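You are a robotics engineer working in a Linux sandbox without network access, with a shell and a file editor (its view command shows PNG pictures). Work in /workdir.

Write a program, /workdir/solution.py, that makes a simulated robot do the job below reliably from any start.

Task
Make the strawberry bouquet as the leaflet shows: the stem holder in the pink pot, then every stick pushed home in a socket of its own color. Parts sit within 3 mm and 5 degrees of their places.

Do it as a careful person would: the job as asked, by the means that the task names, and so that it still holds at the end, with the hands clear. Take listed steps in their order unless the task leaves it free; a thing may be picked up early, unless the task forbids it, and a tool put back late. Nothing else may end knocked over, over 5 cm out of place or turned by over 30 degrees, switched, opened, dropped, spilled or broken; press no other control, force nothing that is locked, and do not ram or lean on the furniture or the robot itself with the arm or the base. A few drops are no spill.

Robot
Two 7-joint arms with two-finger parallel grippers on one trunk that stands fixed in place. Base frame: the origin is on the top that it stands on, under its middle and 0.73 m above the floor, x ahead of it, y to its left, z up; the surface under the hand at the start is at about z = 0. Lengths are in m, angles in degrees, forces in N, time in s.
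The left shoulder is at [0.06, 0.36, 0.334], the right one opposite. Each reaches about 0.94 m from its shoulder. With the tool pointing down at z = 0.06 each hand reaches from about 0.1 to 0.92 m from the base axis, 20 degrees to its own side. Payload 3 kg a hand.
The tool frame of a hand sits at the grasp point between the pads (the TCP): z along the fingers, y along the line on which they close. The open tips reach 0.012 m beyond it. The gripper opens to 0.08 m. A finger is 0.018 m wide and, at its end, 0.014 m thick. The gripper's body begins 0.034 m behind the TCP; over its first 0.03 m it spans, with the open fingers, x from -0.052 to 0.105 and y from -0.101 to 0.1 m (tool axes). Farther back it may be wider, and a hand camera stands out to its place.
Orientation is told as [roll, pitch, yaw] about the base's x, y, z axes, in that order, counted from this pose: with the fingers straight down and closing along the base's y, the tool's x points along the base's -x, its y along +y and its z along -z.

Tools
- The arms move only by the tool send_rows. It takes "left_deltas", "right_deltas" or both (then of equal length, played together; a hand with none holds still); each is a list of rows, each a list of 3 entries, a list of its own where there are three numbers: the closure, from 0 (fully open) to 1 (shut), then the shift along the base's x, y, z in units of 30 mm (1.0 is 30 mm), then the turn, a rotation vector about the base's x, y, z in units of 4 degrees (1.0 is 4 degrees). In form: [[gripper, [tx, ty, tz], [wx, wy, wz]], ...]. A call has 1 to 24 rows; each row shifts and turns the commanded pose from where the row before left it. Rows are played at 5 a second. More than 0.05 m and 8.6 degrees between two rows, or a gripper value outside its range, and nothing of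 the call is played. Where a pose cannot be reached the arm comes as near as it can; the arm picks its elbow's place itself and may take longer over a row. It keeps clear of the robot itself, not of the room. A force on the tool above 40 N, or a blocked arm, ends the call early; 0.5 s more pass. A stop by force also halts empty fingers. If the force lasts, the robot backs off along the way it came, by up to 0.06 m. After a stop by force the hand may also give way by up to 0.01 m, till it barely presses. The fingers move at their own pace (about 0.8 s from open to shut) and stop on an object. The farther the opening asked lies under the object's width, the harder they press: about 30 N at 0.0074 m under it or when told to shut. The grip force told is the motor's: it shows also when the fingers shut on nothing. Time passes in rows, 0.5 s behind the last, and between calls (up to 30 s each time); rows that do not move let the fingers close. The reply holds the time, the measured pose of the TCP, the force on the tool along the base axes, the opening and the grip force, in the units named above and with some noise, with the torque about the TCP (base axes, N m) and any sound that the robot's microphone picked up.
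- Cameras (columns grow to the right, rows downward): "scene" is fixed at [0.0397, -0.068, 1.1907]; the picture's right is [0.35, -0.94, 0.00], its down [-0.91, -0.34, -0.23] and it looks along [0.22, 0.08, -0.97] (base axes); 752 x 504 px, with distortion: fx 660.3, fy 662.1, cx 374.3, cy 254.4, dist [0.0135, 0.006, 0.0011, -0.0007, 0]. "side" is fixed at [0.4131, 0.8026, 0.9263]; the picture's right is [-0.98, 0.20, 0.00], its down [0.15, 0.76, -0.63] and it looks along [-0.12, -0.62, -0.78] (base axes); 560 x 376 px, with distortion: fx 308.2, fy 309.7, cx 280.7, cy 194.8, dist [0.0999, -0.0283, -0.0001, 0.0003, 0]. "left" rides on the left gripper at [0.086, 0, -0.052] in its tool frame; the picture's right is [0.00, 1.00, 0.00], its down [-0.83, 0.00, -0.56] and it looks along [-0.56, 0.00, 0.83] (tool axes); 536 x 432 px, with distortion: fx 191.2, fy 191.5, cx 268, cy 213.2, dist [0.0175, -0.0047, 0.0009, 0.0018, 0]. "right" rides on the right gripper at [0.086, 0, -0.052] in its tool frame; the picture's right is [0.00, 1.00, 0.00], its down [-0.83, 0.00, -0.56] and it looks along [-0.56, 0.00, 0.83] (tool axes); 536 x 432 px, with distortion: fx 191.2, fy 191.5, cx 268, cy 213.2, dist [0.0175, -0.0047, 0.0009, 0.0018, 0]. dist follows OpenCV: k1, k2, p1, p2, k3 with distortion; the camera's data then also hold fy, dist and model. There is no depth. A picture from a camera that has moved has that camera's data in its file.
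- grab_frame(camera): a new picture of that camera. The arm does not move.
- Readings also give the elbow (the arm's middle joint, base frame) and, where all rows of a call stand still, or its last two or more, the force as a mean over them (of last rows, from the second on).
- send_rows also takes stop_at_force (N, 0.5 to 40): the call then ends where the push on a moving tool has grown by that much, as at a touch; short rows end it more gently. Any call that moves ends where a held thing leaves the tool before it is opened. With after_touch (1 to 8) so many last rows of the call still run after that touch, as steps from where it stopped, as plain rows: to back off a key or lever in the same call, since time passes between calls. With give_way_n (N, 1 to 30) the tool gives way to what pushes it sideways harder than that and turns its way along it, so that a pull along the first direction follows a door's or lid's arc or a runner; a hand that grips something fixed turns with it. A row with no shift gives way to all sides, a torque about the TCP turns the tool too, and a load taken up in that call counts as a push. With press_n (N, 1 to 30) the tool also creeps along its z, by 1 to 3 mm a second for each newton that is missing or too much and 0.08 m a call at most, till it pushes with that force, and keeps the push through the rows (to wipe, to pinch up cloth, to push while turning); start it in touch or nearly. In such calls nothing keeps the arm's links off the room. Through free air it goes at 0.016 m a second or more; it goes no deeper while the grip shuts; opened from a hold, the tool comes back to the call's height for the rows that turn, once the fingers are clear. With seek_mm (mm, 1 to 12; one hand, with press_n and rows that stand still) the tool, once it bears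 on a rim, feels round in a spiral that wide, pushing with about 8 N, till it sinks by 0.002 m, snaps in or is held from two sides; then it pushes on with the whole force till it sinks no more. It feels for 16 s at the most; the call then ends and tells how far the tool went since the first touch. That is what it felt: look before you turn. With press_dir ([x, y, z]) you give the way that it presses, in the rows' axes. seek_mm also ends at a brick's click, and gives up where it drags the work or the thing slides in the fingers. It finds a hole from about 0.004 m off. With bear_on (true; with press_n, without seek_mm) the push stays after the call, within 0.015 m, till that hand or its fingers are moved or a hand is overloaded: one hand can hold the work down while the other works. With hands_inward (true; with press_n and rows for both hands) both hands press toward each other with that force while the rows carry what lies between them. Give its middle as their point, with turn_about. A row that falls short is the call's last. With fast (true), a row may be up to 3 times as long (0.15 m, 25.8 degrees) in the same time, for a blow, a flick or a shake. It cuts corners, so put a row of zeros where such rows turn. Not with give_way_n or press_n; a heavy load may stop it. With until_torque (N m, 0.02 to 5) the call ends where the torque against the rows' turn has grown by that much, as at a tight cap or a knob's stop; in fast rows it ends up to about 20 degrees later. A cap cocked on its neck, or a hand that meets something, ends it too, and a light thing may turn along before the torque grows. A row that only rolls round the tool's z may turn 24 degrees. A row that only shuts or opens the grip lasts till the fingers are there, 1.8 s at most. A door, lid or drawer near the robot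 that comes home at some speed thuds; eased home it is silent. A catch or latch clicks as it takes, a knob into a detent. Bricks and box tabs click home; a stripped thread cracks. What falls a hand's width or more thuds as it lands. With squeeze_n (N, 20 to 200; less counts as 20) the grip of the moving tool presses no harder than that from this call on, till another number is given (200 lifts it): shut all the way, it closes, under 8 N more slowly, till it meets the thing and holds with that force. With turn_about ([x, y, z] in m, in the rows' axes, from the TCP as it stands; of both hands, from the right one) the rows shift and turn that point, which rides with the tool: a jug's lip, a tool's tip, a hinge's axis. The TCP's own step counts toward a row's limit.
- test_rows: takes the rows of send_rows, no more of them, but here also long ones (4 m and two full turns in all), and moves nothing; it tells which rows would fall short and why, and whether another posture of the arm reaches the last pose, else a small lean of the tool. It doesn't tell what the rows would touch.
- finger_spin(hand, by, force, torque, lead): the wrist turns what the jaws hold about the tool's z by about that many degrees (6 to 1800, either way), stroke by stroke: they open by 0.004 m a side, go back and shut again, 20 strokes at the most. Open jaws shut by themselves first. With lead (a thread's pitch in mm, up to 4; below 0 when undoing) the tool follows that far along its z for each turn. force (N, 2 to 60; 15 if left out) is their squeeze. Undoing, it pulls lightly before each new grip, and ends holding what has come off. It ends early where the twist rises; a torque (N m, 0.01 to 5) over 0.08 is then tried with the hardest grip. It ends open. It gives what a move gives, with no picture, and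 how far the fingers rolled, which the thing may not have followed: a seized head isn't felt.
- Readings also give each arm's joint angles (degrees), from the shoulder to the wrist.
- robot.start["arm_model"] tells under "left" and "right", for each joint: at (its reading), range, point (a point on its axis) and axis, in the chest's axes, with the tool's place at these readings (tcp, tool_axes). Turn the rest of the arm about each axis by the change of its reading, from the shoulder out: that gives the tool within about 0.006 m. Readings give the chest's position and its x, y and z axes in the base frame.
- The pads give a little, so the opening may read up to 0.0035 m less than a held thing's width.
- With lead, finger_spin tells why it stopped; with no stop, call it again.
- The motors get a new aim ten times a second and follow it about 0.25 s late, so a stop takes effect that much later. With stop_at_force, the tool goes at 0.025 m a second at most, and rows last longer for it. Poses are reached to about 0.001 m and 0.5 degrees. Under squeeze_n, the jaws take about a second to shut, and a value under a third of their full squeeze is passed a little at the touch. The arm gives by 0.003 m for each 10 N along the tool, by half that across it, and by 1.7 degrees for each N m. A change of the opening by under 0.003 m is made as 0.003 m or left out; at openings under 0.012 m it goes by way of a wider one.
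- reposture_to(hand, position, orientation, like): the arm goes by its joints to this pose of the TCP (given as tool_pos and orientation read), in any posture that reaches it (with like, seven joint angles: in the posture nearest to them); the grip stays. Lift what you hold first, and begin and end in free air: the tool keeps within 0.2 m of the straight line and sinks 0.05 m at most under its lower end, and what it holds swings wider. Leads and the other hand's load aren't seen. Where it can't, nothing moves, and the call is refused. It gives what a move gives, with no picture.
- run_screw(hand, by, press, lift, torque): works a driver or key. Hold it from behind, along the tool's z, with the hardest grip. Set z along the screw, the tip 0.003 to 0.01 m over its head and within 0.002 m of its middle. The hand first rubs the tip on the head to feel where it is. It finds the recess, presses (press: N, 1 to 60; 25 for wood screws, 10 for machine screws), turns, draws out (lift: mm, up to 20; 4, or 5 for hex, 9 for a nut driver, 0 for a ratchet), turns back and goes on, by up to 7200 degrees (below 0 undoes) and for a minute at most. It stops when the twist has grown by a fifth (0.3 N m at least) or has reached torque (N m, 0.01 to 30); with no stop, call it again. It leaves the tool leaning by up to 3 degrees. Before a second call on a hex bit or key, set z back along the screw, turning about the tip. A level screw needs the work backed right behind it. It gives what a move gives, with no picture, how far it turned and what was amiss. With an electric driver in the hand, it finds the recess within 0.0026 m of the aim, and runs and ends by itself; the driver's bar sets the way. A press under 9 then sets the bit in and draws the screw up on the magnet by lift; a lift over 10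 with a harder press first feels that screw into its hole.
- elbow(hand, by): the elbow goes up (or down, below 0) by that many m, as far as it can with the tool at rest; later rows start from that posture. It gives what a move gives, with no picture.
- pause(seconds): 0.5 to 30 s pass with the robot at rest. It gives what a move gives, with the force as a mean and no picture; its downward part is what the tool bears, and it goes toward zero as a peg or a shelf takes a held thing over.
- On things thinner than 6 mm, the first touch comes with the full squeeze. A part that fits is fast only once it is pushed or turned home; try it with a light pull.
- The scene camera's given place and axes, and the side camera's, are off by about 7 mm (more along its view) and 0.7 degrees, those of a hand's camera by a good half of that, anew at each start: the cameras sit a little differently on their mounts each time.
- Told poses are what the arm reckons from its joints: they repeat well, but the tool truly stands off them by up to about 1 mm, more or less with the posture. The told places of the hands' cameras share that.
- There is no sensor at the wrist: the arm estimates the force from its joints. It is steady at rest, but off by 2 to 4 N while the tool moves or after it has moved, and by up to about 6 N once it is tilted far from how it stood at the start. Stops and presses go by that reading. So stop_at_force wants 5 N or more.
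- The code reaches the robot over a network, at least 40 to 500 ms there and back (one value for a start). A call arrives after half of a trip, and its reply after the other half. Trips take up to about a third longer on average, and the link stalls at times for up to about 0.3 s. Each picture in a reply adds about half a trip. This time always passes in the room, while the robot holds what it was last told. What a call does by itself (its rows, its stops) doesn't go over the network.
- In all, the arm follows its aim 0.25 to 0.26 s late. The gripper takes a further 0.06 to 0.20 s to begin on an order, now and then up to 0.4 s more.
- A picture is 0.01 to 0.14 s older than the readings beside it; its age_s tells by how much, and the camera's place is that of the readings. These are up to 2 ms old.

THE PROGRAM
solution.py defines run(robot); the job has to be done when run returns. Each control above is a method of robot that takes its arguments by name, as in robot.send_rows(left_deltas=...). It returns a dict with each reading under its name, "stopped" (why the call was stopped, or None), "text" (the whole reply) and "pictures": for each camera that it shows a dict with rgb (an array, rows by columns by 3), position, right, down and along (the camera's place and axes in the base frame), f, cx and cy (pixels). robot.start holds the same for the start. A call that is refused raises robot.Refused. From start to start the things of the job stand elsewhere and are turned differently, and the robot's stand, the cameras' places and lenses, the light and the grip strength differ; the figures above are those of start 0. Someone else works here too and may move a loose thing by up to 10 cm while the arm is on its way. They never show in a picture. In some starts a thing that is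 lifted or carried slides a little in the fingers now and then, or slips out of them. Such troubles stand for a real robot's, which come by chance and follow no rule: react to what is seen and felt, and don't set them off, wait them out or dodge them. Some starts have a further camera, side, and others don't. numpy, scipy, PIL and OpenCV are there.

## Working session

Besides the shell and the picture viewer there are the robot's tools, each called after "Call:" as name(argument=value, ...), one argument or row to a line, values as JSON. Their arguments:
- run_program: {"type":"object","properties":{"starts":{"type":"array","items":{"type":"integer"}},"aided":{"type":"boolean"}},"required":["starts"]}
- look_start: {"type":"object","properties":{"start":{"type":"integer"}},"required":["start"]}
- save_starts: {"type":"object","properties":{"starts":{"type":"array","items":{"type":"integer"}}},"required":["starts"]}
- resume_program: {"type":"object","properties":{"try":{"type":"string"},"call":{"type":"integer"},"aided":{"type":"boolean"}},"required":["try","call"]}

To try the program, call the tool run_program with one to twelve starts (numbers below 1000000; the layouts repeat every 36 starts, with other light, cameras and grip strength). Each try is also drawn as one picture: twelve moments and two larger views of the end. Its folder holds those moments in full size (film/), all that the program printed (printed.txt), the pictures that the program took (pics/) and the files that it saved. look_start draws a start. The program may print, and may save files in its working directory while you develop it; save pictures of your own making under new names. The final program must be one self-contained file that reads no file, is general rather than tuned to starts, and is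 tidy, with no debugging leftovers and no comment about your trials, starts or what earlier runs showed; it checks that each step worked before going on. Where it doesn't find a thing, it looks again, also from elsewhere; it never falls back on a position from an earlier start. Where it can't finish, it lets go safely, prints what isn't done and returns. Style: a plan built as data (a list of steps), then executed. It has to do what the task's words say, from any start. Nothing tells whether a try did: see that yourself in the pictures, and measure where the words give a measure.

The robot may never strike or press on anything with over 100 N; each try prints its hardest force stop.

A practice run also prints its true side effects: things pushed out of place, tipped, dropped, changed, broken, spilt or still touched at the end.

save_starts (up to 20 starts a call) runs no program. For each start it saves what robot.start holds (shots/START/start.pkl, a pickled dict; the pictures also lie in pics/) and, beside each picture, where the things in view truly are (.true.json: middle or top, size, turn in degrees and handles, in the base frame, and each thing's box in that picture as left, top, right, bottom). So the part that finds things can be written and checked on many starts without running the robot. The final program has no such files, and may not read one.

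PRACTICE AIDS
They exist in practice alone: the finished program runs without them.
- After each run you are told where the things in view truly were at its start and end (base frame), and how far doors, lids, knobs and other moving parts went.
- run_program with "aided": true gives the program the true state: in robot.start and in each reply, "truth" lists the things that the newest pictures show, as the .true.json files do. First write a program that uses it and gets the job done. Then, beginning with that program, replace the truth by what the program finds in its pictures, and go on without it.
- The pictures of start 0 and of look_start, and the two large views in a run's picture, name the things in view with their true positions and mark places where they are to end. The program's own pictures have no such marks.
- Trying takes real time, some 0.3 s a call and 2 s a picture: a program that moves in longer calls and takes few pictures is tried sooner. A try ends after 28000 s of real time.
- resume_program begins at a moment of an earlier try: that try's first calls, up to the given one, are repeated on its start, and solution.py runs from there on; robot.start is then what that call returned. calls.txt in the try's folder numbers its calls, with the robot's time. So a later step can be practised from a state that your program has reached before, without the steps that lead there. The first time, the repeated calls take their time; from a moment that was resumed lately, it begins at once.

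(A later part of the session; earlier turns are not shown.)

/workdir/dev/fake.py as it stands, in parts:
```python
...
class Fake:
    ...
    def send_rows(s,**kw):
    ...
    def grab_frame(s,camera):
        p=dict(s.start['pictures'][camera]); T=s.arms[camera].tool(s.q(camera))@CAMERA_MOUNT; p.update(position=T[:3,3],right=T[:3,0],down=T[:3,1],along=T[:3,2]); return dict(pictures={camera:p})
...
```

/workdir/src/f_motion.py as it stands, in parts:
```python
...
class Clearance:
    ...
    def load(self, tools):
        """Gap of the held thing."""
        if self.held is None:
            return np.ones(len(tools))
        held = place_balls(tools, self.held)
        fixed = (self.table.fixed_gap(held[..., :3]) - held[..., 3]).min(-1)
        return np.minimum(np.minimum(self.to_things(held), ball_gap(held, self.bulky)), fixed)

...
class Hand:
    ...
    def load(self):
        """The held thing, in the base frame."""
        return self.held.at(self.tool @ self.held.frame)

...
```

```bash
cd /workdir; cat src/c_things.py | sed -n 1,186p; cat src/f_motion.py | sed -n 120,227p
```

```text
# ---------------------------------------------------------------------------- the things

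@dataclass(eq=False)
class Solid:
    """A convex part of one colour, given by points that span it."""
    points: np.ndarray
    colour: str


@dataclass(eq=False)
class Thing:
    """Something with a pose.  leeway says how far a fit may shift it and turn it about its hinge."""
    frame: np.ndarray
    leeway: np.ndarray
    solids: tuple = ()
    filling: np.ndarray = None
    kind = shaft = None
    hinge = pose()

    @property
    def position(self):
        return self.frame[:3, 3]

    @property
    def axis(self):
        return self.frame[:3, 2]

    def balls(self):
        return place_balls(self.frame, self.filling)

    def at(self, frame):
        twin = copy.copy(self)
        twin.frame = frame
        return twin

    def loosened(self, leeway):
        """A twin with this leeway along and about the base's axes."""
        twin = copy.copy(self)
        twin.hinge, twin.leeway = pose(axes=self.frame[:3, :3].T), leeway
        return twin


def leeway(shift_mm, turn_deg):
    return np.concatenate([np.broadcast_to(shift_mm, 3) * MM, np.broadcast_to(turn_deg, 3) * DEG])


def rings(profile, count=24):
    """Points of a body of revolution, from its (radius, height) pairs."""
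    around = heading(np.arange(count) * 2 * np.pi / count)
    return np.vstack([around * radius + EZ * height for radius, height in profile])


def ring_of_balls(radius, height, size):
    return balls(rings([(radius, height)], max(1, int(2 * np.pi * radius / (0.8 * size)))), size)


SLIDING = leeway([8, 8, 0.01], [0.01, 0.01, 6])
SHAFT_RADIUS = 2 * MM
SOCKET_DEPTH = 27 * MM
HOLDER_SEAT = 50 * MM
HOLDER_RADIUS, HOLDER_TOP = 54 * MM, 8 * MM
POT_RIM = (66.7 * MM, 76 * MM)
RACK_HEIGHT = 30 * MM
RACK_HOLES = ((2, 4), (3, 3))
RACK_PITCH, RACK_FLOOR = 60 * MM, 6 * MM
LEAFLET_WIDTH, LEAFLET_FOOT, LEAFLET_TOP = 0.422, np.array([0, 0, 0.0046]), np.array([0.1417, 0, 0.25])

BERRY = rings(np.array([(3.6, 27.7), (8.7, 23.5), (13.2, 15.6), (16.3, 7.3), (17.5, 0.5), (16.6, -7.4), (14.8, -10),
                        (7, -13.7)]) * MM)
BERRY_FILLING = np.array([[0, 0, 2, 17], [0, 0, 11, 14.3], [0, 0, 20, 9], [0, 0, -13, 10], [8, 0, -3, 9], [-8, 0, -3, 9],
                          [0, 8, -3, 9], [0, -8, -3, 9]]) * MM
HEART = np.array([[side * x, y, z] for x, z in [(0, -16), (15.4, -0.3), (17.6, 5.5), (16.4, 10.3), (12.2, 13.7)]
                  for side in (-1, 1) for y in (-5.7, 5.7)]) * MM
HEART_FILLING = balls(np.array([[x, 0, z] for x, z in [(-11.5, 7), (-6, 7.5), (0, 5), (6, 7.5), (11.5, 7), (-10, 2),
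                                                       (10, 2), (-5, -3), (5, -3), (0, -9)]]) * MM, 7 * MM)


@dataclass(eq=False)
class Kind:
    """A kind of stick, with the ring of sockets that takes it."""
    name: str
    count: int
    length: float  # from the middle of the head to the tip
    colour: str
    socket_colour: str
    ring: float  # radius on which the sockets' mouths lie
    height: float
    lean: float
    first_azimuth: float
    tube: float  # outer radius of a socket
    flat: bool = False

    @property
    def thickness(self):
        return 12 * MM if self.flat else 34 * MM

    def mouths(self):
        """Frames of the sockets' mouths on the holder: z points out of the socket, y away from the middle."""
        azimuths = self.first_azimuth + np.arange(self.count) * 2 * np.pi / self.count
        return pose(heading(azimuths) * self.ring + EZ * self.height,
                    spin(2, azimuths - np.pi / 2) @ spin(0, -self.lean))


# In the order of the leaflet.
KINDS = (Kind("gold strawberry", 1, 114.2 * MM, "gold", "gold", 0, 55 * MM, 0, 0, 8.3 * MM),
         Kind("white strawberry", 4, 114 * MM, "white", "white", 25.8 * MM, 32.5 * MM, 16.7 * DEG, 45 * DEG, 6.1 * MM),
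         Kind("chocolate heart", 4, 142 * MM, "red", "red", 36.4 * MM, 31.2 * MM, 22 * DEG, 0, 5 * MM, flat=True),
         Kind("pink strawberry", 8, 85.7 * MM, "pink", "rose", 50.5 * MM, 30.1 * MM, 32.3 * DEG, 22.5 * DEG, 5.5 * MM))
SOCKETS = [(kind, mouth) for kind in KINDS for mouth in kind.mouths()]


class Stick(Thing):
    """Its frame sits in the head, with z from the tip to the head and y square to a heart's faces."""

    def __init__(self, kind, frame, racked=False, socket=None):
        self.kind, self.racked, self.socket = kind, racked, socket
        self.head = HEART_FILLING if kind.flat else BERRY_FILLING
        self.stem = balls(np.outer(span(-18 * MM, -kind.length, 5 * MM), EZ), SHAFT_RADIUS + 0.5 * MM)
        roll = 20 if kind.flat else 0.01
        super().__init__(frame, leeway(0.7, [2, 2, roll]) if self.standing else leeway(6, [8, 8, roll]),
                         (Solid(HEART if kind.flat else BERRY, kind.colour),), np.vstack([self.head, self.stem]))
        self.core = 0.7 * self.solids[0].points[np.linspace(0, len(self.solids[0].points) - 1, 20).astype(int)]
        self.shaft = ((20 if kind.flat else 25) * MM, kind.length - (SOCKET_DEPTH if self.standing else 0))
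        if self.standing:
            self.hinge = pose(-EZ * kind.length)

    @property
    def standing(self):
        return self.racked or self.socket is not None

    @property
    def tip(self):
        return self.position - self.axis * self.kind.length


def make_holder(frame):
    solids = [Solid(rings([(HOLDER_RADIUS, 0), (HOLDER_RADIUS, HOLDER_TOP)], 48), "leaf")]
    filling = [ring_of_balls(radius * MM, 3.5 * MM, 6 * MM) for radius in (50, 38, 24, 10)]
    for kind, mouth in SOCKETS:
        length = (kind.height - HOLDER_TOP) / np.cos(kind.lean)
        solids.append(Solid(place(mouth, rings([(kind.tube, 0), (kind.tube, -length)], 16)), kind.socket_colour))
        filling.append(place_balls(mouth, balls(np.outer(span(-3 * MM, -length, 6 * MM), EZ), kind.tube + 0.3 * MM)))
    return Thing(frame, SLIDING, tuple(solids), np.vstack(filling))


def home_in(holder, socket):
    """The frame of a stick that is pushed home in the socket."""
    kind, mouth = SOCKETS[socket]
    return holder.frame @ mouth @ pose(EZ * (kind.length - SOCKET_DEPTH))


def make_pot(frame):
    radius, height = POT_RIM
    filling = [ring_of_balls(radius - 4 * MM, height - 4 * MM, 5 * MM)]
    filling += [ring_of_balls(radius * wide - 12 * MM, height * high, 12 * MM)
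                for wide, high in ((0.96, 0.7), (0.91, 0.45), (0.86, 0.18))]
    return Thing(frame, SLIDING, (Solid(rings([POT_RIM], 60), "pink"),), np.vstack(filling))


def make_block(frame, size):
    """A wooden rack or tray."""
    x, y = np.array(size) / 2
    edge, bulk = 4 * MM, 12 * MM
    outline = np.vstack([grid(span(edge - x, x - edge, edge * 1.5), [edge - y, y - edge], [RACK_HEIGHT - edge]),
                         grid([edge - x, x - edge], span(edge - y, y - edge, edge * 1.5), [RACK_HEIGHT - edge])])
    inside = grid(span(bulk - x, x - bulk, bulk * 1.2), span(bulk - y, y - bulk, bulk * 1.2), [RACK_HEIGHT - bulk])
    return Thing(frame, SLIDING, (Solid(grid([-x, x], [-y, y], [0, RACK_HEIGHT]), "wood"),),
                 np.vstack([balls(outline, edge + MM), balls(inside, bulk + MM)]))


def make_leaflet(frame):
    """Its frame sits in the middle of its foot, with x toward its back."""
    y, rise = LEAFLET_WIDTH / 2, LEAFLET_TOP - LEAFLET_FOOT
    behind = unit(np.cross(EY, rise))

    def sheet(shares, widths, size):
        share, width = grid(shares, widths).T
        return balls(LEAFLET_FOOT + np.outer(share, rise) + np.outer(width, EY) + behind * size * 0.8, size)

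    filling = [sheet(span(0.06, 0.94, 0.07), span(0.02 - y, y - 0.02, 0.02), 0.02),
               sheet([0, 1], span(-y, y, 0.01), 0.007), sheet(span(0, 1, 0.035), [-y, y], 0.007),
               balls(grid([LEAFLET_TOP[0]], span(0.03 - y, y - 0.03, 0.04), span(0.03, 0.18, 0.04)), 0.03)]
    corners = np.array([end + side * y * EY for end in (LEAFLET_FOOT, LEAFLET_TOP) for side in (-1, 1)])
    return Thing(frame, SLIDING, (Solid(corners, "white"),), np.vstack(filling))


                aim = aim + RANDOM.choice([0, 0.2]) * (rest_posture(self.arm) - aim)
                aim = np.clip(aim + RANDOM.normal(0, RANDOM.uniform(0.05, 0.4), 7), low, high)
            own, other = (sorted(some, key=lambda path: norm(path[-1] - aim))[:2] for some in (paths[side], paths[1 - side]))
            grown = next((path + [aim] for path in own if passable(path[-1], aim)), None)
            if grown:
                paths[side].append(grown)
                met = next((path for path in other if passable(aim, path[-1])), None)
                if met:
                    return (grown + met[::-1])[::1 - 2 * side]
        return None


def rest_posture(arm):
    """Hand high above the arm's own side, and the shoulder turned so that it leaves most room for the other arm."""
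    return np.array([50, -5, -47, 92, 0, 95, 5] if arm.name == "right" else [-50, -5, 60, 92, 0, 95, 10]) * DEG


# ---------------------------------------------------------------------------- driving the robot

EMPTY = 1.2 * MM  # the opening under which the fingers have nothing between them


class Hand:
    """One arm of the robot: its pose, its grip and its camera."""

    def __init__(self, driver, name):
        self.driver, self.name = driver, name
        self.arm = Arm(name, driver.robot.start)
        self.closure = 1 - self.opening / FULL_OPENING
        self.held = None  # the thing in the fingers, with its frame in the tool's
        self.confirmed = 0  # how many measurements in a row have found it where it was

    def reading(self, key):
        return np.array(self.driver.readings[f"{self.name}_{key}"], float)

    @property
    def tool(self):
        turn = Rotation.from_euler("xyz", self.reading("orientation"), degrees=True)
        return pose(self.reading("tool_pos"), turn.as_matrix() @ TOOL_DOWN)

    @property
    def posture(self):
        return self.reading("joint angles") * DEG * self.arm.sense

    @property
    def opening(self):
        return float(self.reading("opening"))

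    @property
    def load(self):
        """The held thing, in the base frame."""
        return self.held.at(self.tool @ self.held.frame)

    def take(self, thing, frame):
        """Notes that the fingers have closed on the thing, which has this frame in the tool's."""
        self.held, self.confirmed = Stick(thing.kind, frame) if thing.kind else make_holder(frame), -1
        self.held.hinge = invert(frame) @ pose(axes=axes_from(frame[:3, 2], np.cross(EY, frame[:3, 2])))
        self.held.leeway = leeway([2, 1, 2], [3, 5, 0.2 if thing.kind else 3])

    def balls(self):
        own = self.arm.balls(self.posture, self.opening)
        return own if self.held is None else np.vstack([own, self.load.balls()])

    def send(self, rows, **options):
        rows = [[float(np.clip(self.closure, 0, 1)), (shift / 0.03).tolist(), (turn / (4 * DEG)).tolist()]
                for shift, turn in rows]
        return self.driver.call("send_rows", **{f"{self.name}_deltas": rows}, **options)

    def move(self, goal, step=0.015, **options):
        """A straight move.  Returns why it stopped early, or None."""
        shift, turn = offset(self.tool, goal)
        count = int(np.ceil(max(norm(shift) / step, norm(turn) / (5 * DEG), 1)))
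        for first in range(0, count, 24):
            stopped = self.send([(shift / count, turn / count)] * min(24, count - first), **options)
            if stopped:
                return stopped
        return "refused: out of reach" if norm(self.tool[:3, 3] - goal[:3, 3]) > 9 * MM else None

    def grip(self, opening, squeeze=200):
        if abs(opening - self.opening) > 1.5 * MM:
            self.closure = 1 - opening / FULL_OPENING
            for _ in range(2):
                if not self.send([(np.zeros(3), np.zeros(3))], squeeze_n=squeeze):
                    break

    def swing(self, posture):
        """An even move of the joints, in parts short enough to stay near a straight line."""
        start = self.posture
        for parts in range(1, 12):
            steps = np.linspace(start, posture, 8 * parts + 1)
            points = self.arm.tool(steps)[:, :3, 3]
            arcs = np.array([points[8 * i:8 * i + 9] for i in range(parts)])
            bulge = norm(arcs - np.linspace(arcs[:, 0], arcs[:, -1], 9, axis=1)).max()
            dip = (arcs[:, [0, -1], 2].min(1) - arcs[..., 2].min(1)).max()
            if bulge < 0.08 and dip < 0.025 and np.abs(posture - start).max() < parts * 100 * DEG:
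                break
        for target in steps[8::8]:
            tool = self.arm.tool(target)
            turn = Rotation.from_matrix(tool[:3, :3] @ TOOL_DOWN).as_euler("xyz", degrees=True)
            stopped = self.driver.call("reposture_to", hand=self.name, position=tool[:3, 3].tolist(),
                                       orientation=turn.tolist(), like=(target / DEG * self.arm.sense).tolist())
            if stopped:
                return stopped
            if self.arm.apart(self.posture, target) > 0.05:
                return "the arm took another posture"
        return None
```

```bash
cd /workdir; ls runs/025_start65 runs/025_start65/film | head -40; cat runs/025_start65/printed.txt; sed -n 738,752p runs/018_start65/calls.txt | cut -c1-260
```

```text
runs/025_start65:
calls.txt
film
film.png
printed.txt
solution.py

runs/025_start65/film:
00_1429s.png
01_1429s.png
02_1429s.png
03_1429s.png
04_1429s.png
05_1429s.png
06_1440s.png
07_1440s.png
08_1440s.png
09_1440s.png
10_1440s.png
11_1440s.png
[ 0.95 -0.05 -0.3 ] 0.0514 0.0 -0.2 0.8
[ 0.95 -0.05 -0.3 ] 0.031 16.0 0.2 0.5
[ 0.95 -0.05 -0.3 ] 0.0307 18.5 0.1 0.3
738 1413.9 s send_rows
739 1415.0 s send_rows
740 1420.2 s send_rows
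741 1423.1 s reposture_to
742 1425.4 s reposture_to
743 1426.6 s send_rows
744 1428.8 s reposture_to
745 1430.9 s reposture_to
746 1431.2 s grab_frame
747 1435.1 s send_rows
748 1437.0 s send_rows
749 1438.2 s send_rows
750 1441.8 s send_rows
751 1445.1 s reposture_to
752 1446.8 s reposture_to
```

```bash
cd /workdir; cat > solution.py <<'E'
import numpy as np
def run(robot):
    r=robot.pause(seconds=2)
    print(r['text'][:900])
    r=robot.grab_frame(camera='left')
    r=robot.grab_frame(camera='right')
E
```

```text
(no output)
```

Call:
resume_program(
  try="018_start65",
  call=747,
  aided=true,
)

```text
start 65: the program ran to its end; ended at 1437 s after 3 calls; force stops 0; side effects: posy pink0 is still touched; picture: runs/026_start65/film.png
truly, at the start (base frame, m): pink pot middle [0.313, -0.056, 0.038], turned -106.0 degrees; stem holder middle [0.449, 0.11, 0.028], turned -90.0 degrees; gold strawberry skewer middle [0.329, -0.29, 0.077], turned 121.0 degrees; white strawberry skewer middle [0.24, -0.187, 0.022], turned 136.0 degrees; white strawberry skewer middle [0.27, -0.291, 0.077], turned 18.0 degrees; white strawberry skewer middle [0.272, -0.351, 0.077], turned -60.0 degrees; white strawberry skewer middle [0.33, -0.229, 0.077], turned 124.0 degrees; pink strawberry skewer middle [0.321, 0.28, 0.056], turned 136.0 degrees; pink strawberry skewer middle [0.482, 0.193, 0.023], turned -94.0 degrees; pink strawberry skewer middle [0.27, 0.211, 0.063], turned 148.0 degrees; pink strawberry skewer middle [0.272, 0.149, 0.063], turned -6.0 degrees; pink strawberry skewer middle [0.594, 0.358, 0.022], turned -70.0 degrees; pink strawberry skewer middle [0.33, 0.269, 0.063], turned -129.0 degrees; pink strawberry skewer middle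 [0.331, 0.212, 0.063], turned -80.0 degrees; pink strawberry skewer middle [0.218, 0.081, 0.023], turned -121.0 degrees; chocolate heart pick middle [0.22, -0.293, 0.006], turned -173.0 degrees
truly, at the end (base frame, m): pink pot middle [0.313, -0.056, 0.038], turned -106.0 degrees; stem holder middle [0.313, -0.055, 0.078], turned 143.0 degrees; gold strawberry skewer middle [0.316, -0.054, 0.15], turned 47.0 degrees; white strawberry skewer middle [0.308, -0.014, 0.124], turned -110.0 degrees; white strawberry skewer middle [0.319, -0.096, 0.124], turned -110.0 degrees; white strawberry skewer middle [0.354, -0.05, 0.124], turned -75.0 degrees; white strawberry skewer middle [0.272, -0.061, 0.124], turned -13.0 degrees; pink strawberry skewer middle [0.351, -0.02, 0.3], turned -144.0 degrees; pink strawberry skewer middle [0.482, 0.193, 0.023], turned -94.0 degrees; pink strawberry skewer middle [0.381, -0.073, 0.106], turned 103.0 degrees; pink strawberry skewer middle [0.295, -0.123, 0.106], turned -32.0 degrees; pink strawberry skewer middle [0.351, -0.12, 0.111], turned -51.0 degrees; pink strawberry skewer middle [0.245, -0.037, 0.106], turned -8.0 degrees; pink strawberry skewer middle [0.253, -0.091, 0.106], turned 117.0 degrees; pink strawberry skewer middle [0.218, 0.081, 0.023], turned -121.0 degrees; chocolate heart pick middle [0.266, -0.019, 0.129], turned 55.0 degrees
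time_s: 1436.3
left_tool_pos: [0.3569, -0.0016, 0.322]
left_orientation: [25.3, 45.3, 105.6]
left_force: [0.1, -2.4, 1.6]
left_mean force: [0.0, -2.51, 1.56]
left_moment: [0.37, -0.21, 0.0]
left_opening: 0.0514
left_grip_force: 0.0
left_joint angles: [34.6, -17.4, 3.2, 146.5, 66.6, 53.4, 88.8]
left_elbow: [0.0439, 0.3649, 0.6599]
right_tool_pos: [0.3474, -0.0292, 0.2909]
right_orientation: [26.7, -48.2, 66.7]
right_force: [0.4, 0.3, -1.5]
right_mean force: [0.41, 0.33, -1.53]
right_moment: [0.13, 0.04, 0.11]
right_opening: 0.0026
right_grip_force: 40.7
right_joint angles: [27.1, -20.8, 9.1, 154.7, 78.1, 51.0, -99.0]
right_elbow: [0.0222, -0.3651, 0.6582]
chest position: [-0.0, 0.0, 0.334]
chest axes: [[1.0, 0.0, 0.0], [0.0, 1.0, 0.0], [0.0, 0.0, 1.0]]
head pan, tilt: [-5.2, 62.6]
```

```bash
cd /workdir; ls runs/026_start65/pics runs/026_start65/film; cat mont.py | head -20
```

```text
runs/026_start65/film:
00_1429s.png
01_1429s.png
02_1429s.png
03_1429s.png
04_1429s.png
05_1429s.png
06_1437s.png
07_1437s.png
08_1437s.png
09_1437s.png
10_1437s.png
11_1437s.png

runs/026_start65/pics:
812_left.json
812_left.png
813_right.json
813_right.png
import sys,cv2,numpy as np,os
def mont(files,out,cols=3,scale=1.0,crop=None,label=True):
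    ims=[]
    for f in files:
        im=cv2.imread(f) if isinstance(f,str) else f
        if crop: im=im[crop[1]:crop[3],crop[0]:crop[2]]
        im=cv2.resize(im,None,fx=scale,fy=scale,interpolation=cv2.INTER_CUBIC if scale>1 else cv2.INTER_AREA)
        if label and isinstance(f,str): cv2.putText(im,os.path.basename(f)[:-4],(4,14),0,0.5,(0,255,255),1)
        ims.append(im)
    h=max(i.shape[0] for i in ims);w=max(i.shape[1] for i in ims)
    ims=[cv2.copyMakeBorder(i,0,h-i.shape[0],0,w-i.shape[1],0) for i in ims]
    while len(ims)%cols: ims.append(np.zeros_like(ims[0]))
    cv2.imwrite(out,np.vstack([np.hstack(ims[i:i+cols]) for i in range(0,len(ims),cols)]))
if __name__=='__main__':
    out,cols,scale=sys.argv[1],int(sys.argv[2]),float(sys.argv[3]); a=sys.argv[4:]; crop=None
    if ',' in a[0]: crop=[int(x) for x in a[0].split(',')]; a=a[1:]
    mont(a,out,cols,scale,crop)
```

View /workdir/runs/026_start65/film.png

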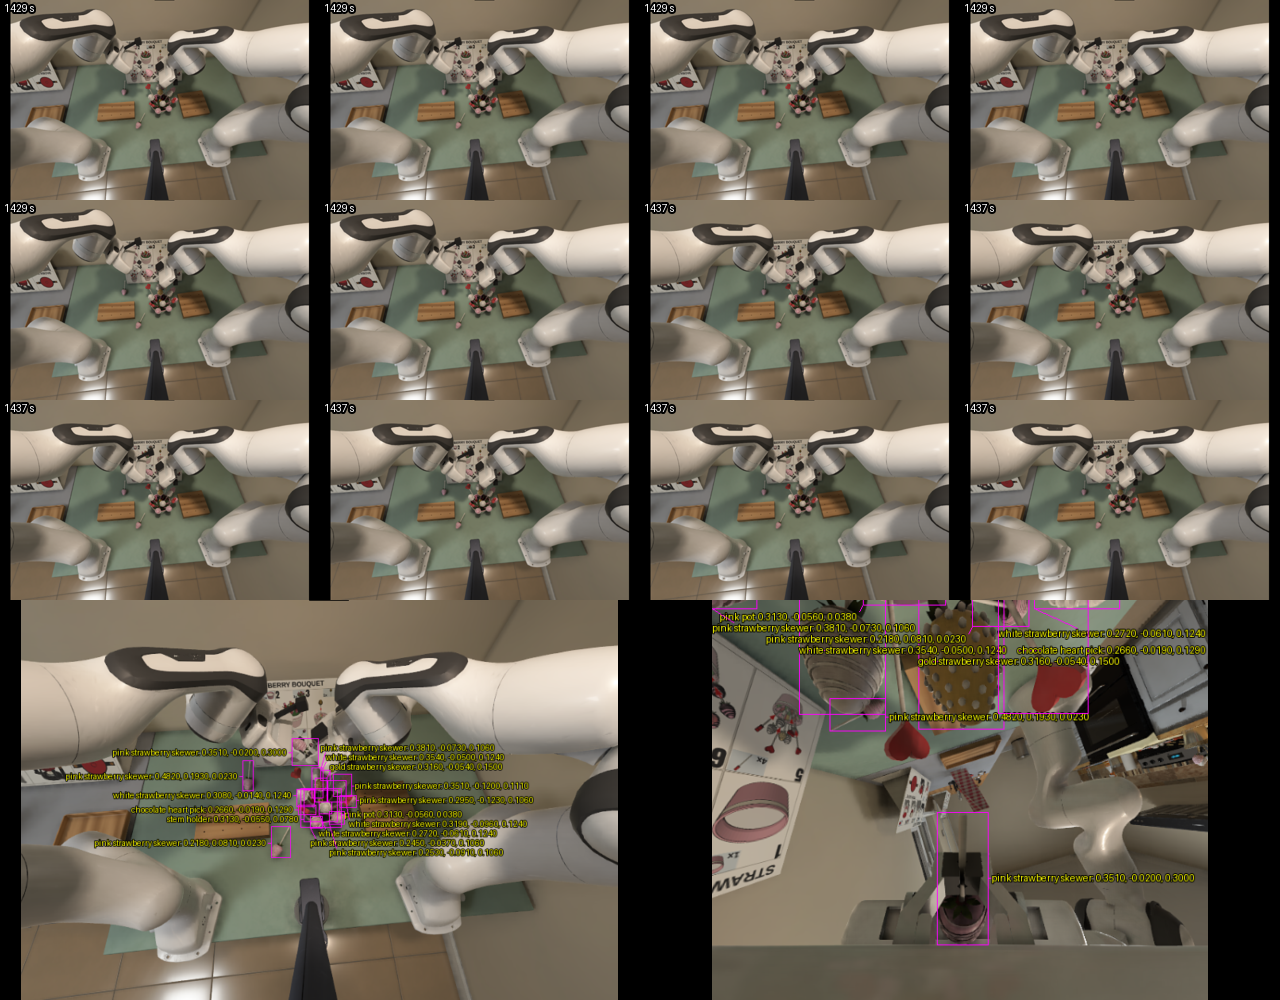

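```bash
cd /workdir; python3 mont.py v/a.png 2 2.2 140,150,400,432 runs/026_start65/pics/812_left.png runs/026_start65/pics/813_right.png; ls runs/018_start65 | head; grep -n "INSERT\|Setback\|Another" runs/018_start65/log.txt | tail -30 | cut -c1-200
```

```text
calls.txt
film
film.png
log.txt
pics
printed.txt
rec.pkl
solution.py
14:114   INSERT left 0 cost 0.0 call 59
28:158   INSERT left 4 cost -0.0 call 80
42:193   INSERT left 1 cost 0.1 call 98
56:235   INSERT left 2 cost 0.0 call 118
73:296   INSERT right 3 cost 0.1 call 150
90:372   INSERT left 5 cost 0.0 call 184
100:Setback: the next thing is out of reach.
102:Setback: the next thing is out of reach.
104:Setback: the next thing is out of reach.
106:Setback: the next thing is out of reach.
108:Setback: the next thing is out of reach.
110:Setback: the next thing is out of reach.
121:835   INSERT left 5 cost 0.1 call 450
131:Setback: the next thing is out of reach.
141:969   INSERT left 6 cost 0.0 call 525
153:Another way is needed: the left hand was held up (refused: it found no way there; nothing moved).
165:1081   INSERT left 7 cost 0.3 call 580
179:1134   INSERT right 13 cost 0.0 call 603
193:1181   INSERT left 14 cost 0.1 call 625
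207:1228   INSERT left 15 cost 0.1 call 649
221:1273   INSERT right 9 cost 0.1 call 671
241:1376   INSERT left 16 cost 0.1 call 717
258:1446   INSERT left 10 cost 0.4 call 753
275:1518   INSERT left 11 cost 0.6 call 790
292:1576   INSERT right 12 cost 0.0 call 819
294:Another way is needed: the stick has slid in the fingers.
296:1585   INSERT right 12 cost 0.0 call 825
298:Another way is needed: the stick has slid in the fingers.
300:1589   INSERT right 12 cost 0.0 call 830
```

View /workdir/v/a.png

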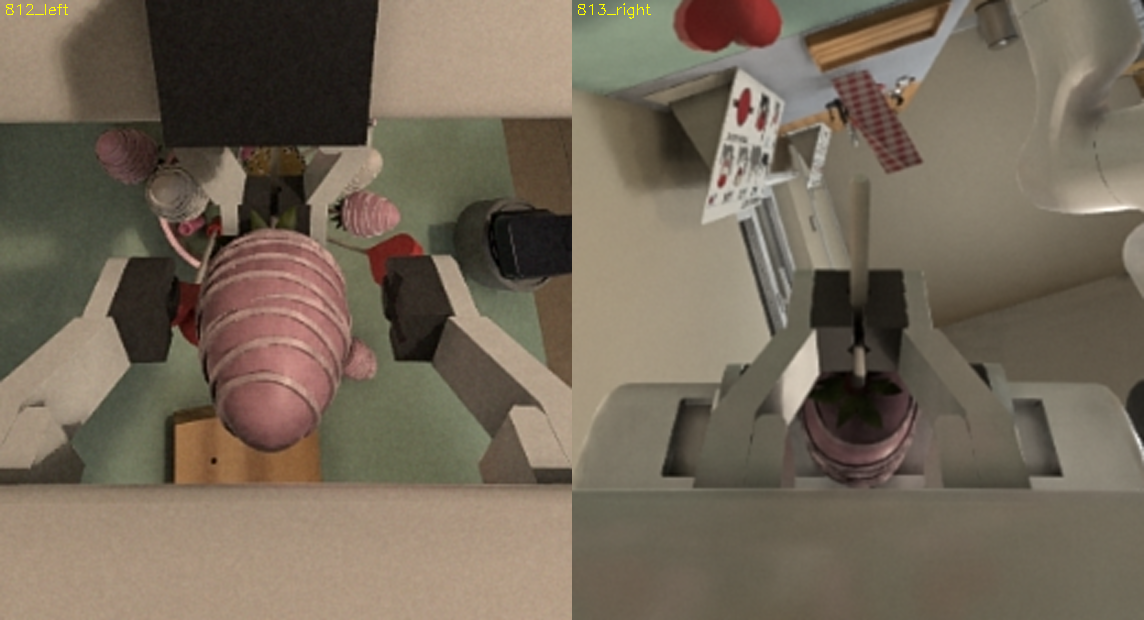

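```bash
cd /workdir; cat > solution.py <<'E'
import numpy as np
def run(robot):
    Z=[0,0,0]
    def say(r): print(r['left_opening'],r['left_grip_force'],r['right_opening'],r['right_grip_force'],r['left_force'],r['right_force'], r.get('sound'))
    say(robot.send_rows(right_deltas=[[1,Z,Z]]*3,squeeze_n=20))
    r=robot.send_rows(left_deltas=[[1,Z,Z]],squeeze_n=20); say(r)
    print([l for l in r['text'].split('\n') if 'ound' in l or 'hear' in l])
    say(robot.pause(seconds=1))
E
```

```text
(no output)
```

Call:
resume_program(
  try="018_start65",
  call=747,
)

```text
start 65: the program ran to its end; ended at 1439 s after 3 calls; force stops 0; side effects: posy pink0 is still touched; picture: runs/027_start65/film.png
truly, at the start (base frame, m): pink pot middle [0.313, -0.056, 0.038], turned -106.0 degrees; stem holder middle [0.449, 0.11, 0.028], turned -90.0 degrees; gold strawberry skewer middle [0.329, -0.29, 0.077], turned 121.0 degrees; white strawberry skewer middle [0.24, -0.187, 0.022], turned 136.0 degrees; white strawberry skewer middle [0.27, -0.291, 0.077], turned 18.0 degrees; white strawberry skewer middle [0.272, -0.351, 0.077], turned -60.0 degrees; white strawberry skewer middle [0.33, -0.229, 0.077], turned 124.0 degrees; pink strawberry skewer middle [0.321, 0.28, 0.056], turned 136.0 degrees; pink strawberry skewer middle [0.482, 0.193, 0.023], turned -94.0 degrees; pink strawberry skewer middle [0.27, 0.211, 0.063], turned 148.0 degrees; pink strawberry skewer middle [0.272, 0.149, 0.063], turned -6.0 degrees; pink strawberry skewer middle [0.594, 0.358, 0.022], turned -70.0 degrees; pink strawberry skewer middle [0.33, 0.269, 0.063], turned -129.0 degrees; pink strawberry skewer middle [0.331, 0.212, 0.063], turned -80.0 degrees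; pink strawberry skewer middle [0.218, 0.081, 0.023], turned -121.0 degrees; chocolate heart pick middle [0.22, -0.293, 0.006], turned -173.0 degrees
truly, at the end (base frame, m): pink pot middle [0.313, -0.056, 0.038], turned -106.0 degrees; stem holder middle [0.313, -0.055, 0.078], turned 143.0 degrees; gold strawberry skewer middle [0.316, -0.054, 0.15], turned 47.0 degrees; white strawberry skewer middle [0.308, -0.014, 0.124], turned -110.0 degrees; white strawberry skewer middle [0.319, -0.096, 0.124], turned -110.0 degrees; white strawberry skewer middle [0.354, -0.05, 0.124], turned -75.0 degrees; white strawberry skewer middle [0.272, -0.061, 0.124], turned -13.0 degrees; pink strawberry skewer middle [0.35, -0.019, 0.3], turned -145.0 degrees; pink strawberry skewer middle [0.482, 0.193, 0.023], turned -94.0 degrees; pink strawberry skewer middle [0.381, -0.073, 0.106], turned 103.0 degrees; pink strawberry skewer middle [0.295, -0.123, 0.106], turned -32.0 degrees; pink strawberry skewer middle [0.351, -0.12, 0.111], turned -51.0 degrees; pink strawberry skewer middle [0.245, -0.037, 0.106], turned -8.0 degrees; pink strawberry skewer middle [0.253, -0.091, 0.106], turned 117.0 degrees; pink strawberry skewer middle [0.218, 0.081, 0.023], turned -121.0 degrees; chocolate heart pick middle [0.266, -0.019, 0.129], turned 55.0 degrees
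0.0514 0.0 0.0029 21.4 [0.1, -2.4, 1.5] [0.4, 0.3, -1.5] None
0.0329 17.9 0.0029 22.1 [3.1, -2.8, 0.6] [-2.0, 0.9, -1.2] None
[]
0.0326 18.1 0.0029 22.2 [3.0, -2.8, 0.7] [-2.0, 0.9, -1.2] None
```

```bash
cd /workdir; cat dev/rec.py | head -40; cat dev/hook.py | head -70
```

```text
exec(open('/workdir/dev/env.py').read())
def rec(run): 
    d=glob.glob(f'/workdir/runs/{run}')[0]; R=pickle.load(open(d+'/rec.pkl','rb')); R['dir']=d; return R
KBY={k.colour:k for k in KINDS}
def pic(R,i):
    if 'P' not in R:
        R['P']=[None]+[next(iter(rep['pictures'].items())) for c,kw,rep in R['calls'] if c=='grab_frame']
        R['F']=[None]+[f for f in sorted(glob.glob(R['dir']+'/pics/*.png')) if not f.split('/')[-1].startswith('000')]
    p=dict(R['P'][i][1]); p['rgb']=cv2.imread(R['F'][i])[...,::-1].copy(); return p
def mkview(R,d):
    c=Camera(); c.frame=d['cam']; c.green=d['green']; p=pic(R,d['pic']); v=View(p,c); v.told=d['told']; v.shaded=d.get('shaded',False); v.open=cv2.imdecode(d['open'],0).astype('f4'); v.rgb=cv2.undistort(p['rgb'],v.lens,np.array(p['dist'])); v.pic=d['pic']; return v
def mkthing(d):
    t=make_holder(d['frame']) if d['name']=='holder' else make_pot(d['frame']) if d['name']=='pot' else Stick(KBY[d['name']],d['frame'],d['racked'],d['socket'])
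    t.hinge=d['hinge']; t.leeway=d['leeway']; return t
def events(R,what,pics=None): return [e for e in R['events'] if e['what']==what and (pics is None or e['views'][-1]['pic'] in pics)]
def show(R,e,size=110,scale=3,gain=1.3,which='after'):
    v=mkview(R,e['views'][-1]); t=mkthing(e[which]); im=draw(v,[t],scale,gain=gain)
    px=v.project(t.balls()[:,:3])[0].clip(0,[535,431]); c=((px.min(0)+px.max(0))/2).clip(size,[536-size,432-size]).astype(int)
    im=im[(c[1]-size)*scale:(c[1]+size)*scale,(c[0]-size)*scale:(c[0]+size)*scale].copy(); cv2.putText(im,'%s#%d'%(e['what'],v.pic),(4,16),0,.6,(0,255,255),2); return im
def table_of(e):
    T=Table(*e['walls']); T.pot=make_pot(e['pot']); T.holder=make_holder(e['holder']) if e['holder'] is not None else None; T.leaflet=make_leaflet(e['leaflet'])
    T.racks=[make_block(f,np.array(h)*RACK_PITCH) for f,h in zip(e['racks'],RACK_HOLES)]; T.sticks=[Stick(KINDS[i],f,r,s) for i,f,r,s in e['sticks']]; return T
def readings(R,n):
    return next(rep for c,kw,rep in R['calls'][:n][::-1] if c!='grab_frame')
class _Replay:
    class Refused(Exception): pass
    def __init__(s,R): s.R=R; s.start=R['start']
    def grab_frame(s,camera): return dict(pictures={camera:pic(s.R,s.n)})
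def survey_of(R,e,fresh=False):
    """the views of a recorded survey, the held things and the table before it"""
    P=_Replay(R); W=Job(P); n=0; V=[]
    S=events(R,'survey'); i=[x['calls'] for x in S].index(e['calls'])
    if i and not fresh:
        for h in HANDS: W.cameras[h].frame,W.cameras[h].green=S[i-1]['cams'][h]
    for h,d in zip(HANDS,e['held']):
        if d: W.hands[h].held=mkthing(d)
    for c,kw,rep in R['calls'][:e['calls']]:
        if c!='grab_frame': W.readings=rep; continue
        n+=1
        if n>=e['pics'][0]:


# ======== development hook (not part of the final program)
import pickle as _pk, time as _tm, traceback as _tb
_run = run
_L = dict(calls=[], events=[], pics=0, truth=None, t=0)
def _say(*a): print('%d' % _L['t'], *a, flush=True)
def _r(v, n=1): return str((np.round(np.asarray(v, float), n) + 0).tolist()).replace(' ', '').replace('0.', '.' if n > 1 else '0.')
class _Rec:
    def __init__(s, robot): s._robot = robot; s.start = robot.start; s.Refused = robot.Refused
    def __getattr__(s, name):
        def f(**kw):
            r = getattr(s._robot, name)(**kw)
            keep = {k: v for k, v in r.items() if k != 'pictures'}
            if name == 'grab_frame':
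                _L['pics'] += 1; _L['truth'] = r.get('truth')
                keep['pictures'] = {c: {k: v for k, v in p.items() if k != 'rgb'} for c, p in r['pictures'].items()}
            _L['t'] = r.get('time_s', _L['t']); _L['calls'].append((name, kw, keep))
            return r
        return f
def _true(thing, frame=None):
    if not _L['truth']: return ''
    t = thing.at(thing.frame if frame is None else frame)
    if t.kind:
        c = [x for x in _L['truth'] if x['name'].startswith(t.kind.name)]
        if not c: return 'true ?'
        d = [t.tip + t.axis * x['size'][2] / 2 - x['centre'] for x in c]; i = int(np.argmin(norm(np.array(d))))
        return 'err %s tilt %.0f' % (_r(d[i] * 1e3), np.degrees(np.arccos(t.axis[2])) - c[i]['tilt']) if norm(d[i]) < .05 else 'true ?'
    c = [x for x in _L['truth'] if x['name'] == ('stem holder' if len(t.solids) > 1 else 'pink pot')]
    return 'err %s' % _r((t.position + t.axis * c[0]['size'][2] / 2 - c[0]['centre']) * 1e3) if c else 'true ?'
def _name(t): return t.kind.colour if t.kind else 'holder' if len(t.solids) > 1 else 'pot'
def _thing(t): return dict(name=_name(t), frame=t.frame, hinge=t.hinge, leeway=t.leeway, racked=getattr(t, 'racked', 0), socket=getattr(t, 'socket', None))
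def _view(v): return dict(pic=v.pic, told=v.told, cam=v.camera.frame, green=v.green, shaded=v.shaded, wobble=v.wobble.frame, open=cv2.imencode('.png', (v.open > .5).astype('u1'))[1])
def _wrap(cls, name):
    def deco(g):
        f = getattr(cls, name); setattr(cls, name, lambda self, *a, **k: g(f, self, *a, **k))
    return deco
@_wrap(Workplace, 'look')
def _(f, s, *a, **k):
    v = f(s, *a, **k); v.pic = _L['pics']; v.green = v.camera.green; return v
def _ev(t, v): return 'ev %.2f %s' % (evidence(t, v), _r([*support(t, [v], .5), coloured(t, v)] if t.kind else [], 2))
@_wrap(Workplace, 'call')
def _(f, s, c, **k):
    r = f(s, c, **k)
    if r and 'force' not in r: _say('   stop:', r[:150]); _L['events'].append(dict(what='stop', call=c, args=k, calls=len(_L['calls']), text=r))
    return r
@_wrap(Workplace, 'survey')
def _(f, s):
    n = _L['pics']; f(s); T = s.table
    _say('SURVEY pics %d-%d' % (n + 1, _L['pics']), 'sticks', len(T.sticks), 'loose', sum(not x.standing for x in T.sticks), 'planted', sum(x.socket is not None for x in T.sticks), 'seated', T.seated)
    _L['events'].append(dict(what='survey', pics=(n + 1, _L['pics']), calls=len(_L['calls']), cams={h: (s.cameras[h].frame, s.cameras[h].green) for h in HANDS}, held=[h.held and _thing(h.held) for h in s.hands.values()], walls=(T.right, T.left, T.front), pot=T.pot.frame, holder=T.holder and T.holder.frame, racks=[r.frame for r in T.racks], leaflet=T.leaflet.frame, sticks=[(KINDS.index(x.kind), x.frame, x.racked, x.socket) for x in T.sticks]))
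@_wrap(Workplace, 'spot')
def _(f, s, t, view, *g, **k):
    if 'play' in k: return f(s, t, view, *g, **k)
    b = t.at(g[0][0]) if g else t; r = f(s, t, view, *g, **k); x = r or b; V = s.shown(t, view, x)
    _say('    see#%d' % view.pic, _name(t), '' if r else 'NOT SEEN', _ev(x, V), 'd', _r((x.position - b.position) * 1e3), '%.0fdeg' % (angle_between(x.axis, b.axis) / DEG), _true(x))
    _L['events'].append(dict(what='find', before=_thing(b), after=_thing(x), ok=bool(r), views=[_view(V)], truth=_L['truth'])); return r
@_wrap(Workplace, 'stands')
def _(f, s, t, view):
    b = t.at(t.frame); V = s.shown(t, view); r = f(s, t, view)
    _say('    stands#%d' % view.pic, r, _ev(t, V), 'lean %.1f' % (angle_between(t.axis, b.axis) / DEG), 'roll %.1f' % ((offset(s.table.home(t.socket), t.frame)[1] @ t.axis / DEG + 90) % 180 - 90) if t.kind.flat else '', _true(t))
    _L['events'].append(dict(what='find', before=_thing(b), after=_thing(t), ok=bool(r), views=[_view(V)], truth=_L['truth'])); return r
@_wrap(Workplace, 'refit_hold')
def _(f, s, h, view, re, *g):
    b = h.held; tool = h.tool; t, V = f(s, h, view, re, *g)
    _say('    hold#%d' % view.pic, 'was %.2f' % evidence(b, V), _ev(t, V), *(('at', _r(t.position * 1e3), 'tip', _r(t.tip * 1e3 if t.kind else t.axis * 57), _true(t, tool @ t.frame)) if len(re) > 3 else ()), *(('dtip', _r((t.tip - b.tip) * 1e3), 'TIP' if shows_tip(V, t) else '') if t.kind else ()))
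    _L['events'].append(dict(what='hold', before=_thing(b), after=_thing(t), views=[_view(V)], tool=tool, truth=_L['truth'])); return t, V
@_wrap(Job, 'take_aim')
def _(f, s, w, far):
    r = f(s, w, far); m = r[0].frame @ SOCKETS[w.socket][1]; d = w.hand.load.tip - m[:3, 3]; x = unit(across(w.hand.tool[:3, 0], m[:3, 2]))
```

```bash
cd /workdir; cat > /tmp/ho.py <<'E'
import pickle,glob
for d in sorted(glob.glob('runs/01[4-8]_*/rec.pkl')):
    try: R=pickle.load(open(d,'rb'))
    except Exception as e: print(d,e); continue
    out=[]; mx=0
    for i,(c,kw,r) in enumerate(R['calls']):
        if 'left_grip_force' in r:
            mx=max(mx,r['left_grip_force'],r['right_grip_force'])
            if r['left_grip_force']>8 and r['right_grip_force']>8: out.append('%d:%.0f/%.0f+%.0f/%.0f'%(i+1,r['left_grip_force'],r['left_opening']*1e3,r['right_grip_force'],r['right_opening']*1e3))
    print(d.split('/')[1],mx,' '.join(out))
E
python3 /tmp/ho.py
```

```text
015_start3 30.7 283:30/3+17/32 318:30/3+18/32 400:17/32+30/3
015_start6 30.7 161:30/3+17/33 199:30/3+17/33 298:18/12+30/2 328:18/12+30/2 363:30/2+18/12
016_start0 30.6 72:30/2+16/32 164:30/3+18/33 237:19/12+30/2 270:18/12+30/2 385:18/12+30/3 402:19/12+30/3 556:18/33+31/3 589:30/3+18/32
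016_start3 30.9 128:30/3+17/33 164:30/3+17/33 266:16/12+29/2 606:17/33+30/3 759:23/0+30/3 760:24/0+30/3 761:24/0+30/3 762:23/0+30/3 763:23/0+31/3 768:18/32+30/3
016_start6 30.6 121:30/2+18/33 162:30/3+18/33 214:18/12+30/2 247:18/12+30/2 290:30/2+18/12 423:29/3+17/31 610:30/3+17/32 652:30/3+30/3 664:29/3+17/33 685:30/3+17/33 697:30/3+16/33
017_start37 34.6 147:34/3+17/32 189:34/3+20/33 227:20/33+34/3 324:19/12+34/3 641:19/33+34/3 678:34/3+19/33 762:20/31+34/3
017_start38 41.8 152:41/2+41/2 163:41/3+19/30 199:18/33+41/2 393:41/3+17/31 485:41/2+20/32 586:17/12+40/2 1103:41/2+19/32
017_start40 23.4 103:23/3+18/32 155:18/33+23/3 192:18/32+23/3 226:23/3+19/12 318:23/3+18/0 319:23/3+18/0 320:23/3+18/0 321:23/3+18/0 322:23/3+18/0 323:23/3+18/0 324:23/3+19/0 326:23/3+18/0 328:23/3+18/0 330:23/3+18/0 331:23/3+18/0 333:23/3+18/0 335:23/3+18/0 336:23/3+18/0 338:23/3+18/0 339:23/3+18/0 340:23/3+18/0 342:23/3+18/0 343:23/3+18/0 345:23/3+18/0 346:23/3+18/0 348:23/3+18/0 349:23/3+18/0 351:23/3+17/0 352:22/3+18/0 354:23/3+18/0 355:23/3+18/0 356:23/3+18/0 358:23/3+18/0 359:23/3+18/0 361:23/3+18/0 362:23/3+18/0 363:23/3+18/0 365:23/3+18/0 366:23/3+18/0 367:23/3+18/0 368:23/3+18/0 500:15/0+18/0 674:15/0+18/0 762:18/0+18/0
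017_start41 35.5 90:27/0+35/14 91:28/0+35/14 92:27/0+35/14 94:27/0+35/14 95:27/0+35/14 529:21/32+35/3 593:35/2+20/32
018_start61 0.2 
018_start62 22.8 112:22/3+22/32 193:22/33+22/3 206:22/32+22/3 244:22/33+22/3 519:22/32+22/3 558:22/32+22/3
018_start64 39.7 112:17/32+39/2
018_start65 41.9 145:40/2+17/33 178:17/12+41/2 445:17/12+41/3 519:17/12+41/3 558:18/31+41/3 574:19/11+41/3 699:18/33+41/2 712:18/31+41/2 748:17/31+41/2 784:19/31+42/2 813:41/2+18/31
```

```bash
cd /workdir; cat > solution.py <<'E'
import numpy as np
def run(robot):
    Z=[0,0,0]
    def say(r): print(r['left_opening'],r['left_grip_force'],r['right_opening'],r['right_grip_force'],r['left_force'],r['right_force'], r.get('sound'))
    say(robot.send_rows(right_deltas=[[1,Z,Z]]*3,squeeze_n=20))
    r=robot.send_rows(left_deltas=[[1,Z,Z]],squeeze_n=30); say(r)
    say(robot.pause(seconds=1))
E
```

```text
(no output)
```

Call:
resume_program(
  try="018_start65",
  call=747,
)

```text
start 65: the program ran to its end; ended at 1439 s after 3 calls; force stops 0; side effects: posy pink0 is still touched; picture: runs/028_start65/film.png
truly, at the start (base frame, m): pink pot middle [0.313, -0.056, 0.038], turned -106.0 degrees; stem holder middle [0.449, 0.11, 0.028], turned -90.0 degrees; gold strawberry skewer middle [0.329, -0.29, 0.077], turned 121.0 degrees; white strawberry skewer middle [0.24, -0.187, 0.022], turned 136.0 degrees; white strawberry skewer middle [0.27, -0.291, 0.077], turned 18.0 degrees; white strawberry skewer middle [0.272, -0.351, 0.077], turned -60.0 degrees; white strawberry skewer middle [0.33, -0.229, 0.077], turned 124.0 degrees; pink strawberry skewer middle [0.321, 0.28, 0.056], turned 136.0 degrees; pink strawberry skewer middle [0.482, 0.193, 0.023], turned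 -94.0 degrees; pink strawberry skewer middle [0.27, 0.211, 0.063], turned 148.0 degrees; pink strawberry skewer middle [0.272, 0.149, 0.063], turned -6.0 degrees; pink strawberry skewer middle [0.594, 0.358, 0.022], turned -70.0 degrees; pink strawberry skewer middle [0.33, 0.269, 0.063], turned -129.0 degrees; pink strawberry skewer middle [0.331, 0.212, 0.063], turned -80.0 degrees; pink strawberry skewer middle [0.218, 0.081, 0.023], turned -121.0 degrees; chocolate heart pick middle [0.22, -0.293, 0.006], turned -173.0 degrees
truly, at the end (base frame, m): pink pot middle [0.313, -0.056, 0.038], turned -106.0 degrees; stem holder middle [0.313, -0.055, 0.078], turned 143.0 degrees; gold strawberry skewer middle [0.316, -0.054, 0.15], turned 47.0 degrees; white strawberry skewer middle [0.308, -0.014, 0.124], turned -110.0 degrees; white strawberry skewer middle [0.319, -0.096, 0.124], turned -110.0 degrees; white strawberry skewer middle [0.354, -0.05, 0.124], turned -75.0 degrees; white strawberry skewer middle [0.272, -0.061, 0.124], turned -13.0 degrees; pink strawberry skewer middle [0.35, -0.019, 0.3], turned -145.0 degrees; pink strawberry skewer middle [0.482, 0.193, 0.023], turned -94.0 degrees; pink strawberry skewer middle [0.381, -0.073, 0.106], turned 103.0 degrees; pink strawberry skewer middle [0.295, -0.123, 0.106], turned -32.0 degrees; pink strawberry skewer middle [0.351, -0.12, 0.111], turned -51.0 degrees; pink strawberry skewer middle [0.245, -0.037, 0.106], turned -8.0 degrees; pink strawberry skewer middle [0.253, -0.091, 0.106], turned 117.0 degrees; pink strawberry skewer middle [0.218, 0.081, 0.023], turned -121.0 degrees; chocolate heart pick middle [0.266, -0.019, 0.129], turned 55.0 degrees
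0.0514 0.0 0.0029 21.4 [0.1, -2.4, 1.5] [0.4, 0.3, -1.5] None
0.0322 23.9 0.0029 21.9 [2.6, -3.9, 1.0] [-1.3, 1.1, -0.9] None
0.0322 23.4 0.0029 21.2 [2.6, -3.8, 0.9] [-1.5, 1.1, -1.0] None
```

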